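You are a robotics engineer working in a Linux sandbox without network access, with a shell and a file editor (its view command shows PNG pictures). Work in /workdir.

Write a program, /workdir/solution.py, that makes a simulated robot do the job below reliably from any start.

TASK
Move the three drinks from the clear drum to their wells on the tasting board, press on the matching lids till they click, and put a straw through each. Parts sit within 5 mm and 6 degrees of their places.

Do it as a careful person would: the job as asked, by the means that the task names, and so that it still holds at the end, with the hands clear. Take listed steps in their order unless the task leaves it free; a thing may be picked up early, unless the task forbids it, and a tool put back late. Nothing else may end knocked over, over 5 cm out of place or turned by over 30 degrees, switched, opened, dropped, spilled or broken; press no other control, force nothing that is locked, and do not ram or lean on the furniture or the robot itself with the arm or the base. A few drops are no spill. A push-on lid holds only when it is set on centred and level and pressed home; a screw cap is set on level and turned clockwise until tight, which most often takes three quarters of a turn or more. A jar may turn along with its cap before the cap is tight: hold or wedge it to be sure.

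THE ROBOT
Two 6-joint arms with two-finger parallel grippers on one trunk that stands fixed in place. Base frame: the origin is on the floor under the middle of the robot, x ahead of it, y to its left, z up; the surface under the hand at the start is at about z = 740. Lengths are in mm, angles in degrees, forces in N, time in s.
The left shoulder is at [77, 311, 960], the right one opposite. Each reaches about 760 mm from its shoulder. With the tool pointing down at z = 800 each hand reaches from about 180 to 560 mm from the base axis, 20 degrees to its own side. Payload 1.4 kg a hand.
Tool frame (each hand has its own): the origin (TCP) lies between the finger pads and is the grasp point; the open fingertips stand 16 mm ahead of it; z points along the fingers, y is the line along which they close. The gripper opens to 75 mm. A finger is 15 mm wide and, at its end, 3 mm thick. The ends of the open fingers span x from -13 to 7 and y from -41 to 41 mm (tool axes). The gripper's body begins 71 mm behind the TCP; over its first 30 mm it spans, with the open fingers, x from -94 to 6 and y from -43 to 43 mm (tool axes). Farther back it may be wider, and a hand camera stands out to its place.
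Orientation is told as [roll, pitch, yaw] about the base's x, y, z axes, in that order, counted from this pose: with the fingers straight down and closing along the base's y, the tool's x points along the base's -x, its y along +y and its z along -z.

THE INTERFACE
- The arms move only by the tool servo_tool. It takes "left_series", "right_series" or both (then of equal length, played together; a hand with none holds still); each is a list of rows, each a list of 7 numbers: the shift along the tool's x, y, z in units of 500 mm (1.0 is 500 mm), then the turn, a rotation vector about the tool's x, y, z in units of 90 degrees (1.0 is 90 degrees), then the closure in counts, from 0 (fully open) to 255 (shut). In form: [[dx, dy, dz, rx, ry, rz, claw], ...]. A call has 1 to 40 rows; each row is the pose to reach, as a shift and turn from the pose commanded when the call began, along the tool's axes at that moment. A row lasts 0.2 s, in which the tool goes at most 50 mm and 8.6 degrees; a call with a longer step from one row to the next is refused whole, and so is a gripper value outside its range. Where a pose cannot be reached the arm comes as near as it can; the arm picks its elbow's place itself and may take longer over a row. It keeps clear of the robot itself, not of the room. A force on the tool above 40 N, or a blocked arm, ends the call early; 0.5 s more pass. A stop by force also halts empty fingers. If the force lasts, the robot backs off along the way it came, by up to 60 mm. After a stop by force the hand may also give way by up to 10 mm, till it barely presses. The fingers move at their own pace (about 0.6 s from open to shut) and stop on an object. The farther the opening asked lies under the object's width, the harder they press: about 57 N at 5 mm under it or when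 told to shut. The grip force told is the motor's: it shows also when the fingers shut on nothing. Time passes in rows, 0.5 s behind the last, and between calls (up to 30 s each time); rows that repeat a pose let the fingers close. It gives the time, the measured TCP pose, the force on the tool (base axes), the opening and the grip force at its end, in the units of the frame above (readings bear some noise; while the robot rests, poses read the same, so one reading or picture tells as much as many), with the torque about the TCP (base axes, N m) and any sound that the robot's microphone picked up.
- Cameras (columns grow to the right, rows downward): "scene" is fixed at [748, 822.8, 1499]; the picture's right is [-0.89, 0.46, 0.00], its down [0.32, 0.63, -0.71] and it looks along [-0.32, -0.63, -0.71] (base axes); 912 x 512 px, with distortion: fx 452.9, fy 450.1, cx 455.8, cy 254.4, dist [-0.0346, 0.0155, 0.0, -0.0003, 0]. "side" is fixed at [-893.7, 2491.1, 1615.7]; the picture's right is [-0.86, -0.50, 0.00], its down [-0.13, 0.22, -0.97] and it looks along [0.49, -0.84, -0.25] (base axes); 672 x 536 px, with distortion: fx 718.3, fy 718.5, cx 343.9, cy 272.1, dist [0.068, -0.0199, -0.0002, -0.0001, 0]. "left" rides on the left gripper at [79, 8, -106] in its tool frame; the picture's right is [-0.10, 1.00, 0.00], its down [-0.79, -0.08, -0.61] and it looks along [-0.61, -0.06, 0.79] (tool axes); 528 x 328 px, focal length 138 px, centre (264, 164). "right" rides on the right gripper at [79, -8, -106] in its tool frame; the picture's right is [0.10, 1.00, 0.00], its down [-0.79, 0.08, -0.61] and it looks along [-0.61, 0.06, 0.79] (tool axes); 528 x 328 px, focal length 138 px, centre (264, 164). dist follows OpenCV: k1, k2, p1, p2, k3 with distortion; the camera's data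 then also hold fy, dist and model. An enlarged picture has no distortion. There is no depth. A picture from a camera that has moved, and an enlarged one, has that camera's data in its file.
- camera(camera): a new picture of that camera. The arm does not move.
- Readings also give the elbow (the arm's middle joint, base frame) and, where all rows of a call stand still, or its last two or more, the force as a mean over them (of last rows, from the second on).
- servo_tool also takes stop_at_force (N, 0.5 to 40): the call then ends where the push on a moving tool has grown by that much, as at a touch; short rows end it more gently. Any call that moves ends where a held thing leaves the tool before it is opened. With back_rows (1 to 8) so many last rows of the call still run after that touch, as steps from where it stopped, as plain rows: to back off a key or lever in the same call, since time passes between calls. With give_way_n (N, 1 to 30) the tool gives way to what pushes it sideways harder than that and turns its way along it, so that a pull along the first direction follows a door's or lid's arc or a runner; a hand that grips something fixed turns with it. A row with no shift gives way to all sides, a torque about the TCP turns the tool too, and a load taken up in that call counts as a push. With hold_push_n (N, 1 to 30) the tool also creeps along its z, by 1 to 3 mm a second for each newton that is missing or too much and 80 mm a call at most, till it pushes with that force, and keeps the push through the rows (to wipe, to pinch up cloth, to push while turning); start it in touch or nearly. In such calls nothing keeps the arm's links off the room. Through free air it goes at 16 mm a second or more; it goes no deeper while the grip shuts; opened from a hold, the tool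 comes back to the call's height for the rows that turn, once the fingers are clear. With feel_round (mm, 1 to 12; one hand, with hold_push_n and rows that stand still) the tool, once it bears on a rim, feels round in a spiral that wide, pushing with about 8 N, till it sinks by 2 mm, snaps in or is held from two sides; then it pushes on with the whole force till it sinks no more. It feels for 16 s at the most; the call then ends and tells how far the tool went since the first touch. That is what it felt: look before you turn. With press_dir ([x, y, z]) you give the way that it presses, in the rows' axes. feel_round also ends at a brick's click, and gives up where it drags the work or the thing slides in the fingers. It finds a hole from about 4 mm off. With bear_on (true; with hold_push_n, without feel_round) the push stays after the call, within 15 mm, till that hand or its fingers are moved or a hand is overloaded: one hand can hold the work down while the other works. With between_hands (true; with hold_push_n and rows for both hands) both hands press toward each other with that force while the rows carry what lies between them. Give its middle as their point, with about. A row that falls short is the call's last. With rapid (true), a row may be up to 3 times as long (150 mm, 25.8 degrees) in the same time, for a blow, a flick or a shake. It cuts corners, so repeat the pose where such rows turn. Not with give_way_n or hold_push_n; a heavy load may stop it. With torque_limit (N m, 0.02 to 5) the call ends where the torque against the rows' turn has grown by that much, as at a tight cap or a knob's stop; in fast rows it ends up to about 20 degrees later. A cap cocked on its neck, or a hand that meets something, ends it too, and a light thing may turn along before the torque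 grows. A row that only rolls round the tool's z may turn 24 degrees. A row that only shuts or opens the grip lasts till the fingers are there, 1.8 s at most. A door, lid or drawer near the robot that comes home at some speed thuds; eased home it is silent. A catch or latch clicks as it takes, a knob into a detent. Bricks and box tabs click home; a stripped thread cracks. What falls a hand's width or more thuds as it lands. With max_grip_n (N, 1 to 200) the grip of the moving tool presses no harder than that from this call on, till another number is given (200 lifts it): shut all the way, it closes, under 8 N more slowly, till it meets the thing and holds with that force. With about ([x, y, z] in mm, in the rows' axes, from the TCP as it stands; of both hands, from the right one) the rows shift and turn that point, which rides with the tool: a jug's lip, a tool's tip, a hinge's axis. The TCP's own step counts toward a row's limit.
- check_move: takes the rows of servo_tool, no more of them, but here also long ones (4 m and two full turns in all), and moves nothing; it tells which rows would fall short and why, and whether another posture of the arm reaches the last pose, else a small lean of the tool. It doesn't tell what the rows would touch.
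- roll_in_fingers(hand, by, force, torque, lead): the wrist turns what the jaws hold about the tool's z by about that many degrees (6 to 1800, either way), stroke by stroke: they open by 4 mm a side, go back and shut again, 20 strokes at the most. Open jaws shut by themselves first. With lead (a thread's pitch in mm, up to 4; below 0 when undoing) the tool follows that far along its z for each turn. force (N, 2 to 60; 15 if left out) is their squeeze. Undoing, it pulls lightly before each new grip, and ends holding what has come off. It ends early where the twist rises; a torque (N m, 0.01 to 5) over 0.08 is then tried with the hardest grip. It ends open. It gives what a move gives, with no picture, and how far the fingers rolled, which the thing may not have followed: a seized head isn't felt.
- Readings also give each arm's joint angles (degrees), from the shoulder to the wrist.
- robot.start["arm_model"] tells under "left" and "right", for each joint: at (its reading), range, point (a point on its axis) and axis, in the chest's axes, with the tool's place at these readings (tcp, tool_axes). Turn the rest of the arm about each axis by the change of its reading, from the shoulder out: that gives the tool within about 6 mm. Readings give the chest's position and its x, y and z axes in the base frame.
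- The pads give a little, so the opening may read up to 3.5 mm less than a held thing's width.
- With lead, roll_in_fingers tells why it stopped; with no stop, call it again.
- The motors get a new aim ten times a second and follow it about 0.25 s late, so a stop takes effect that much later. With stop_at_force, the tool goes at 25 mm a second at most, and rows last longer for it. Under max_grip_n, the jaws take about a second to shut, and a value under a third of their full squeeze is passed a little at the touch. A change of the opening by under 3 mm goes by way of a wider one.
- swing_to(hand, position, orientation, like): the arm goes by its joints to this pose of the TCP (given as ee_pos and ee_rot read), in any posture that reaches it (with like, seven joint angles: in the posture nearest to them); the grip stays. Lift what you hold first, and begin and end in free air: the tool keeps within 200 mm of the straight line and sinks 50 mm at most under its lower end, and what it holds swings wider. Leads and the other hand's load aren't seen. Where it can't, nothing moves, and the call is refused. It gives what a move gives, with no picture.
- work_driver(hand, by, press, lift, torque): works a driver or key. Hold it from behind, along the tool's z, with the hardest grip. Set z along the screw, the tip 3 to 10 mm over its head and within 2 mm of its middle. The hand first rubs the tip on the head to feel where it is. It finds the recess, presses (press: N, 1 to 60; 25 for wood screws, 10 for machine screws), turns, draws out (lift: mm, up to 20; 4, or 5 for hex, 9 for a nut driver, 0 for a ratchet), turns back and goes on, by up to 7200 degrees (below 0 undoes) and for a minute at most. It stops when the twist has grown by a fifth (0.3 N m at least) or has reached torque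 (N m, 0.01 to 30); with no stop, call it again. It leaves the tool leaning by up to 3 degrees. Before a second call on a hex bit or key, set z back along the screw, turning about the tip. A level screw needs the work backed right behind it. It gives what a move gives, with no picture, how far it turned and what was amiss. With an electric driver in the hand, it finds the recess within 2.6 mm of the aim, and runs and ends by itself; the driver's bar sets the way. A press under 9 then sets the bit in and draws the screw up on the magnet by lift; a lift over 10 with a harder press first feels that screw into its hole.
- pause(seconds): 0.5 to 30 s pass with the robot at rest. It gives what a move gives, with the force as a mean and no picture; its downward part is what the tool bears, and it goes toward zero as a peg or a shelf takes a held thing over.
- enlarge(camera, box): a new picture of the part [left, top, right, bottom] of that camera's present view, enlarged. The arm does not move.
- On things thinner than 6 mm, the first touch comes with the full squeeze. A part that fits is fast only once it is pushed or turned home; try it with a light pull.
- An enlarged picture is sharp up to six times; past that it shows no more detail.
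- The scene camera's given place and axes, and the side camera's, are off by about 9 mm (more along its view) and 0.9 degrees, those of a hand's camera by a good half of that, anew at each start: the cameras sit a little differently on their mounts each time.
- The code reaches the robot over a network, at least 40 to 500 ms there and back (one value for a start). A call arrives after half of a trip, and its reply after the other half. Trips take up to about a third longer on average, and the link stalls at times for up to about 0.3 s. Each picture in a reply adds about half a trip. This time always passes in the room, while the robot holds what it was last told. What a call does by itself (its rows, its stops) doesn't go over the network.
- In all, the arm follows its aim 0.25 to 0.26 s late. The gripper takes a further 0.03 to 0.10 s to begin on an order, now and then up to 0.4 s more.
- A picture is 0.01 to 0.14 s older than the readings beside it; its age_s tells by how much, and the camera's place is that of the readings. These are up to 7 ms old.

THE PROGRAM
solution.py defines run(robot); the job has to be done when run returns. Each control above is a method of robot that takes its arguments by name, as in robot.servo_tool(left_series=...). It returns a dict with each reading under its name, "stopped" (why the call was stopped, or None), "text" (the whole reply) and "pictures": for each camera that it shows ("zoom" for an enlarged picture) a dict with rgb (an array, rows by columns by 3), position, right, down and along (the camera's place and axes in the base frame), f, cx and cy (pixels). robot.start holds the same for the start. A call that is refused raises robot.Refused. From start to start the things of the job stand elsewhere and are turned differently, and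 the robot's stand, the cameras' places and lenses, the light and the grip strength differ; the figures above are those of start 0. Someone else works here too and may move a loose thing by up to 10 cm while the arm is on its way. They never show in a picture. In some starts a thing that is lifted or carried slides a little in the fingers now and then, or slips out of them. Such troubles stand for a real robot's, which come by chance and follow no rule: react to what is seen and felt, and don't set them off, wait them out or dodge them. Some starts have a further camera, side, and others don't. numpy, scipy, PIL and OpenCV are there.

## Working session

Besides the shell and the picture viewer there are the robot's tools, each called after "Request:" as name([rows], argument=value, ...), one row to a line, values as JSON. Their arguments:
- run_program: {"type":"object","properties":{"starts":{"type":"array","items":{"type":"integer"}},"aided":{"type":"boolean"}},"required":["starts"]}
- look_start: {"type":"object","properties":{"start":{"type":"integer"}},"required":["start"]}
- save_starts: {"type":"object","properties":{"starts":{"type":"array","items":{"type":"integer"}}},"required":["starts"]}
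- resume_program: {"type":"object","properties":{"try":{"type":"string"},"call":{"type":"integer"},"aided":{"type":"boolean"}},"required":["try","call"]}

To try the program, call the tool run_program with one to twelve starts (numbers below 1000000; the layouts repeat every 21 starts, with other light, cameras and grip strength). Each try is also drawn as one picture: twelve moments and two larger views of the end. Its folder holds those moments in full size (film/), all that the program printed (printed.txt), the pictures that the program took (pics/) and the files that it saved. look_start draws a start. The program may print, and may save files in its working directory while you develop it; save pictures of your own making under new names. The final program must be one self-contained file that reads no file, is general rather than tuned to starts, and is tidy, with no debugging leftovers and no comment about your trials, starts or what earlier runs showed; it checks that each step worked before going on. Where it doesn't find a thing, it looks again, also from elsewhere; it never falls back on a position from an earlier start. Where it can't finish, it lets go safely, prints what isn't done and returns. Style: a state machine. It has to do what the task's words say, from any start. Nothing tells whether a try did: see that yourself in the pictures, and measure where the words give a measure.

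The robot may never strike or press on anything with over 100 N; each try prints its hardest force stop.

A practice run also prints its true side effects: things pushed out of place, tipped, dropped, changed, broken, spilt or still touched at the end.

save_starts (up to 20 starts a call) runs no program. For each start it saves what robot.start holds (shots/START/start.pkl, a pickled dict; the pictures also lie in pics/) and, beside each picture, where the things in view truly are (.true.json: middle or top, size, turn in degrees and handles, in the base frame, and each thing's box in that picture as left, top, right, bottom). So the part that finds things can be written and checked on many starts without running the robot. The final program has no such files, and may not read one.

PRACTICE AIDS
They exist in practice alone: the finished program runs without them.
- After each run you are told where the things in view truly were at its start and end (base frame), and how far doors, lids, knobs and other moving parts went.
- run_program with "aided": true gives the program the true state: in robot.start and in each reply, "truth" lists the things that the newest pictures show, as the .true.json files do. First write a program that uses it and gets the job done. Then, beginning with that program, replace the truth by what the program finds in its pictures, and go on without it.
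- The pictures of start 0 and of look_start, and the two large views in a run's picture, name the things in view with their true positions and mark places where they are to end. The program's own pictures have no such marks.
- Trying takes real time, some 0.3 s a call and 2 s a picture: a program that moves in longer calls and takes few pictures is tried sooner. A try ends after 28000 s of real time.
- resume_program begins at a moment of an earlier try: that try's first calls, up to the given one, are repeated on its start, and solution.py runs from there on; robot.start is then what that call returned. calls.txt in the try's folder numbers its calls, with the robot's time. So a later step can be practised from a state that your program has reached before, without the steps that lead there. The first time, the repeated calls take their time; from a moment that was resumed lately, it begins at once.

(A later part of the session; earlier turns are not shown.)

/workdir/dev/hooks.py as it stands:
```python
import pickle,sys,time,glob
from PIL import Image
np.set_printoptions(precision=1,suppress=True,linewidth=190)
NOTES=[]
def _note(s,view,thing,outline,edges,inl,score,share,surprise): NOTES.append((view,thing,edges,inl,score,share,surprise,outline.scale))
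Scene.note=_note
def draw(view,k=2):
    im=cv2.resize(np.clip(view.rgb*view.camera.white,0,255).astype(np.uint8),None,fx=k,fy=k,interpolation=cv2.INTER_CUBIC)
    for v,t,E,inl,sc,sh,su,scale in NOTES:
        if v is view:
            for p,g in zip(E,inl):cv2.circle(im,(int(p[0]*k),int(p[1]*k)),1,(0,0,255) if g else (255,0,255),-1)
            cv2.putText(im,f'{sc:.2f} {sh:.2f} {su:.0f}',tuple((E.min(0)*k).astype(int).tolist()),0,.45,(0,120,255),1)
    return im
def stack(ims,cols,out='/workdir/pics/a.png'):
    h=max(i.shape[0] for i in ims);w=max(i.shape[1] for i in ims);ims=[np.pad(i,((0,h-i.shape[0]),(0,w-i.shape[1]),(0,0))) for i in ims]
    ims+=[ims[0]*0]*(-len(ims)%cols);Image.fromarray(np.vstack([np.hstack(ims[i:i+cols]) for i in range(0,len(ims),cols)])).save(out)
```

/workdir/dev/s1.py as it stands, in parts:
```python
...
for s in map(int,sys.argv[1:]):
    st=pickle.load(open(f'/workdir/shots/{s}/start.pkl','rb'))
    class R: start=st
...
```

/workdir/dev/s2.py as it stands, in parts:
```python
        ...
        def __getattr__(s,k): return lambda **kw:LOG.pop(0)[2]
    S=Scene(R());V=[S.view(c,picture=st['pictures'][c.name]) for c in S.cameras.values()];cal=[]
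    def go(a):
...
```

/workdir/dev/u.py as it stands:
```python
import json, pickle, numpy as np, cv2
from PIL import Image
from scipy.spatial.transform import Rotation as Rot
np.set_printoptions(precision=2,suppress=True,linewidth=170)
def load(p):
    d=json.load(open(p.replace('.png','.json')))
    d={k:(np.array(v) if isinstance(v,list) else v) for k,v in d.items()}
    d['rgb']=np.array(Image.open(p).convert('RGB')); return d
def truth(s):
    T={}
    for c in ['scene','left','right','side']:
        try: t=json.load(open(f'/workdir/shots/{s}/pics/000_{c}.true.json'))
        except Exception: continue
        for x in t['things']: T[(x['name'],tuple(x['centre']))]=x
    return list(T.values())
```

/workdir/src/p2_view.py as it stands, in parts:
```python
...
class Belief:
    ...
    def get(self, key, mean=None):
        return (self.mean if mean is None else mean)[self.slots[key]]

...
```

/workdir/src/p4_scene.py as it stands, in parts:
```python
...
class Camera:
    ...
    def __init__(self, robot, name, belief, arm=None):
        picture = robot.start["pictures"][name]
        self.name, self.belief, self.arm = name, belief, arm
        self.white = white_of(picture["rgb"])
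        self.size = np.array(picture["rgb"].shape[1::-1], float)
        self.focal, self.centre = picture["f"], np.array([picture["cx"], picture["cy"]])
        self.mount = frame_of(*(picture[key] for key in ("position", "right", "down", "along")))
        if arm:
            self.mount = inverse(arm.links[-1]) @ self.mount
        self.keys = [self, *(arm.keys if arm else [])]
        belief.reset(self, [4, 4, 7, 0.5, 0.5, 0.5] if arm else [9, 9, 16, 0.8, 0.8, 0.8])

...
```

```bash
cd /workdir && cut -c1-400 runs/012_start1/calls.txt; ls runs/012_start1 runs/012_start1/film; python3 -c "
import pickle
s=pickle.load(open('shots/1/start.pkl','rb'));print(s['right_ee_pos'],s['right_joint angles'],s['left_ee_pos'])"; python3 dev/s2.py 3 4 9 11 15 17 0
```

```text
1 4.2 s servo_tool
2 4.4 s enlarge
3 4.8 s enlarge
4 9.1 s servo_tool
runs/012_start1:
calls.txt
film
film.png
pics
printed.txt
solution.py

runs/012_start1/film:
00_0s.png
01_0s.png
02_0s.png
03_9s.png
04_9s.png
05_9s.png
06_9s.png
07_9s.png
08_9s.png
09_9s.png
10_9s.png
11_9s.png
[320.7, -95.9, 963.1] [33.9, 20.3, 0.0, 84.3, 74.6, 90.0, 32.9] [300.2, 148.1, 1020.6]
3 [True, True, True, True] [array([-6.39, -2.45, -3.2 ]), array([ 5.02,  1.57, -3.48])]
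    board 3.0 ++-..-+ [-11.45   0.64   0.08] | block 5.1 +++++++ [ 342.32 -397.46  740.12] | green lid 4.1 +++.+.. [-12.01  -2.64  -0.07] | red lid 5.5 +++.++. [-12.18  -2.32  -0.13] | orange lid 5.8 +++++++ [-12.04  -0.63   0.01] | leaflet 5.3 [ 750. -280.  740.] | lime cup 2.2 +++++++ [-11.6    1.03   0.73] | cola cup 2.2 +...... 0.8 +...... 0.8 +...... 0.5 +...... LOST | orange cup 2.7 +++++++ [-12.43   2.62   0.87] | drum 3.9 [722.  36. 740.]
4 [True, True, True, True] [array([-1.54, -2.76, -7.12]), array([6.57, 0.1 , 5.59])]
    board 4.8 -++++++ [-6.96  6.12  0.09] | block 5.8 +++.+++ [ 524.07 -127.26  740.04] | green lid 7.3 +++++++ [-6.7   2.02 -0.01] | red lid 7.2 +++++++ [-5.79  1.28 -0.1 ] | orange lid 6.1 +++++++ [-7.02  1.26 -0.02] | leaflet 4.7 [726. 220. 740.] | lime cup 1.9 +.+..+. [-8.51  7.26 -0.62] | cola cup 2.8 +++++++ [-10.44   7.47  -0.03] | orange cup 3.3 ++++.+- [-3.25  5.58 -8.51] | drum 4.2 [486. 444. 740.]
9 [True, True, True, True] [array([ 7.16, -1.69,  1.85]), array([-0.55, -2.13, -7.  ])]
    board 3.7 +++++++ [-2.71  1.15  0.26] | block 6.3 +++++++ [ 475.03 -180.41  740.  ] | green lid 5.6 +++++++ [-3.62  0.65 -0.09] | red lid 5.8 +++++++ [-6.57 -1.06 -0.08] | orange lid 3.2 +++..++ [-4.7  -1.27 -0.06] | leaflet 4.5 [650. 124. 740.] | lime cup 2.0 ++++..+ [-0.93  4.72 -0.04] | cola cup 4.2 +.+++++ [-0.65  4.24  0.17] | orange cup 1.9 ++++.++ [-0.89  2.25 -0.69] | drum 3.4 [446. 392. 740.]
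11 [True, True, True, True] [array([ 0.86, -1.17,  6.68]), array([-0.73,  0.5 ,  8.56])]
    board 4.9 +++++++ [-6.56  2.51  0.25] | block 7.4 +++++++ [ 470.87 -128.91  740.01] | green lid 6.4 +++..++ [-7.83  0.54 -0.06] | red lid 6.5 +++++++ [-9.7   1.49 -0.1 ] | orange lid 3.9 +++.+++ [-9.23  0.08 -0.09] | leaflet 3.9 [634. 204. 740.] | lime cup 2.8 +++++++ [-5.23  4.93 -0.13] | cola cup 3.9 ++++++- [-3.62  5.37 -0.51] | orange cup 1.7 +.+++++ [-1.28  4.9  -1.11] | drum 4.4 [442. 444. 740.]
15 [True, True, True, True] [array([-1.48, -4.53,  0.88]), array([-0.89,  5.92,  6.75])]
    board 8.1 +++++++ [-11.89  -3.63   0.19] | block 6.6 +++++++ [ 368.28 -185.05  739.92] | green lid 5.4 ++++++. [-11.78  -5.64  -0.09] | red lid 5.5 .++++.. [-12.08  -4.07   0.02] | orange lid 4.8 .++++++ [-11.06  -5.66  -0.07] | leaflet 6.2 [-93.  17.   0.] | lime cup 2.2 ++.+..+ [-9.72 -1.74 -0.1 ] | cola cup 2.5 ++++..+ [-10.72  -3.16   0.48] | orange cup 3.3 +++++++ [-9.01 -2.83 -0.98] | drum 4.2 [334. 388. 740.]
17 [True, True, True, True] [array([  1.31,  -2.07, -13.06]), array([ 1.44, -0.77, -6.42])]
    board 2.7 +++..++ [-4.72 -0.3   0.08] | block 5.0 ++++++. [ 348.26 -395.99  740.07] | green lid 3.3 +.+.++. [-6.21 -0.95 -0.  ] | red lid 4.3 ++++++. [-5.54 -0.35 -0.06] | orange lid 5.3 +++++++ [-4.61  0.46 -0.07] | leaflet 6.6 [-61.  56.   0.] | lime cup 2.3 +...... 0.7 +...... 0.7 +...... 0.5 +...... LOST | cola cup 3.3 +++..++ [-4.53  0.59 -1.28] | orange cup 1.9 ++..... [-3.1  -4.95 -8.23] | drum 1.7 [730.  32. 740.]
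0 [True, True, True, True] [array([ 0.8 ,  1.57, -0.91]), array([ 7.32, -7.84,  3.71])]
    board 4.0 ++++-++ [ 0.74 -4.16  0.3 ] | block 6.7 +++++++ [ 476.66 -135.44  740.05] | green lid 7.0 +++++++ [-2.87 -3.69 -0.19] | red lid 3.9 .++++++ [-2.82 -4.13 -0.03] | orange lid 6.1 +++++++ [-2.05 -3.38 -0.12] | leaflet 4.3 [678.  96. 740.] | lime cup 3.1 +++++++ [2.29 0.22 1.04] | cola cup 2.8 +++++.+ [ 0.39  0.39 -0.08] | orange cup 1.5 ++++.+. [ 4.2  -1.01 -0.57] | drum 6.1 [450. 440. 740.]
```

View /workdir/runs/012_start1/film.png

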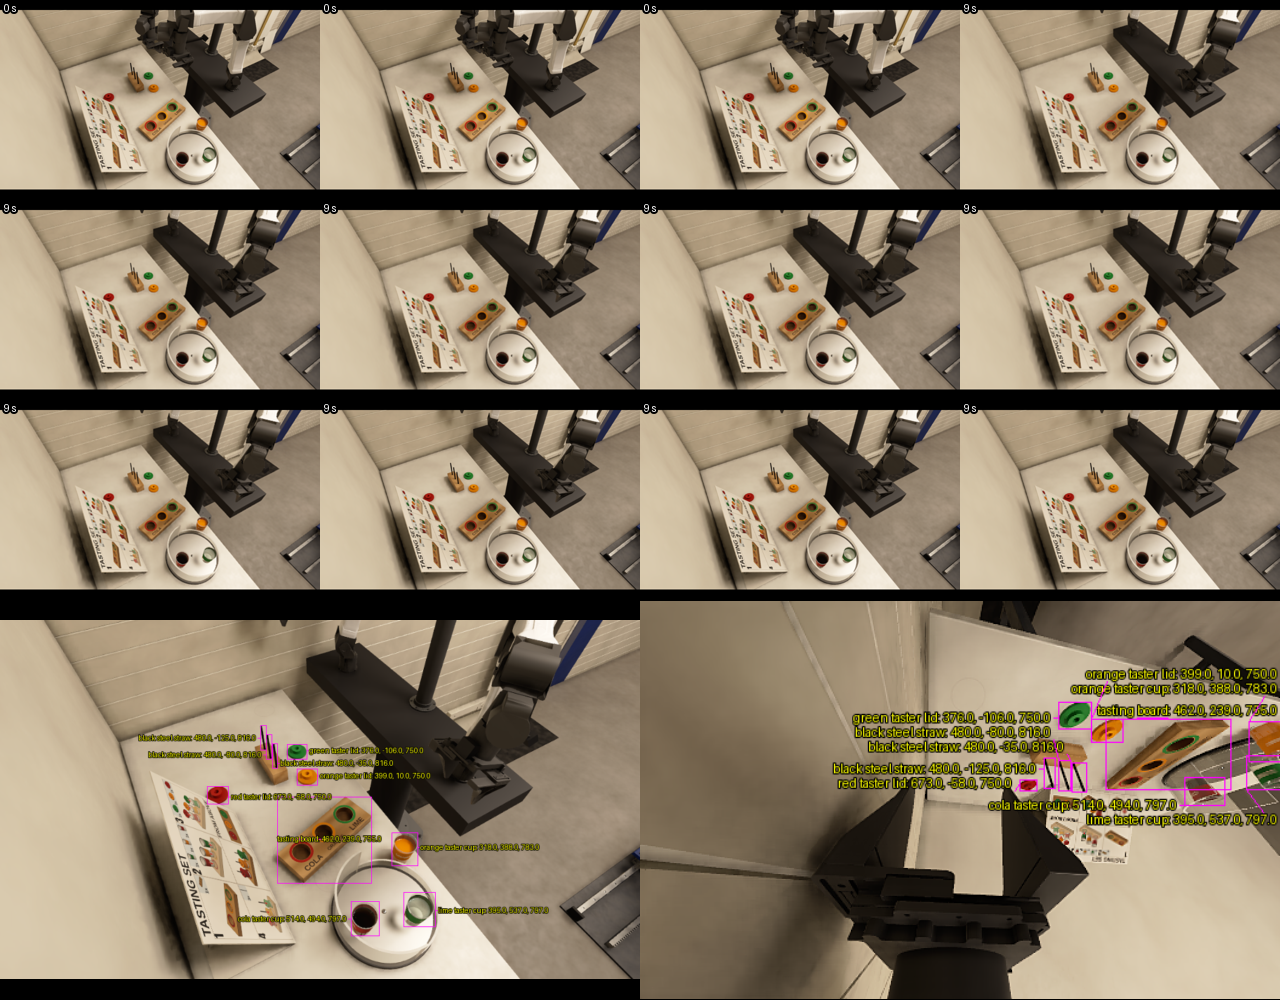

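```bash
cd /workdir && cat > dev/w1.py <<'E'
from u import *
ims=[]
for s in range(21):
    p=pickle.load(open(f'/workdir/shots/{s}/start.pkl','rb'))['pictures']['scene'];T=[t for t in truth(s) if 'straw' in t['name']]
    c=np.mean([t['centre'][:2] for t in T],0);a=np.radians(T[0]['yaw']+90);R=np.array([[np.cos(a),-np.sin(a)],[np.sin(a),np.cos(a)]])
    X,Y=np.meshgrid(np.arange(550,-400,-4.),np.arange(1050,-550,-4.),indexing='ij');P=np.dstack([X,Y])@R.T+c;P=np.dstack([P,X*0+740])-p['position']
    Q=P@np.array([p['right'],p['down'],p['along']]).T;n=Q[...,:2]/Q[...,2:];r2=(n**2).sum(-1,keepdims=True);d=p.get('dist',[0,0]);n=n*(1+d[0]*r2+d[1]*r2**2)
    uv=(n*[p['f'],p.get('fy',p['f'])]+[p['cx'],p['cy']]).astype(np.float32);im=cv2.remap(p['rgb'],uv,None,cv2.INTER_LINEAR)
    im[:,(1050+350)//4]=(255,0,0);cv2.putText(im,str(s),(4,16),0,.6,(0,0,255),2)
    for y in(300,-300):
        q=(np.array([60,y])-c)@R;cv2.circle(im,(int((1050-q[1])/4),int(min((550-q[0])/4,234))),4,(255,0,255),-1)
    ims.append(im)
ims+=[ims[0]*0]*3
Image.fromarray(np.vstack([np.hstack(ims[i:i+4]) for i in range(0,24,4)])).save('/workdir/pics/b.png')
E
cd dev && python3 w1.py
```

```text
(no output)
```

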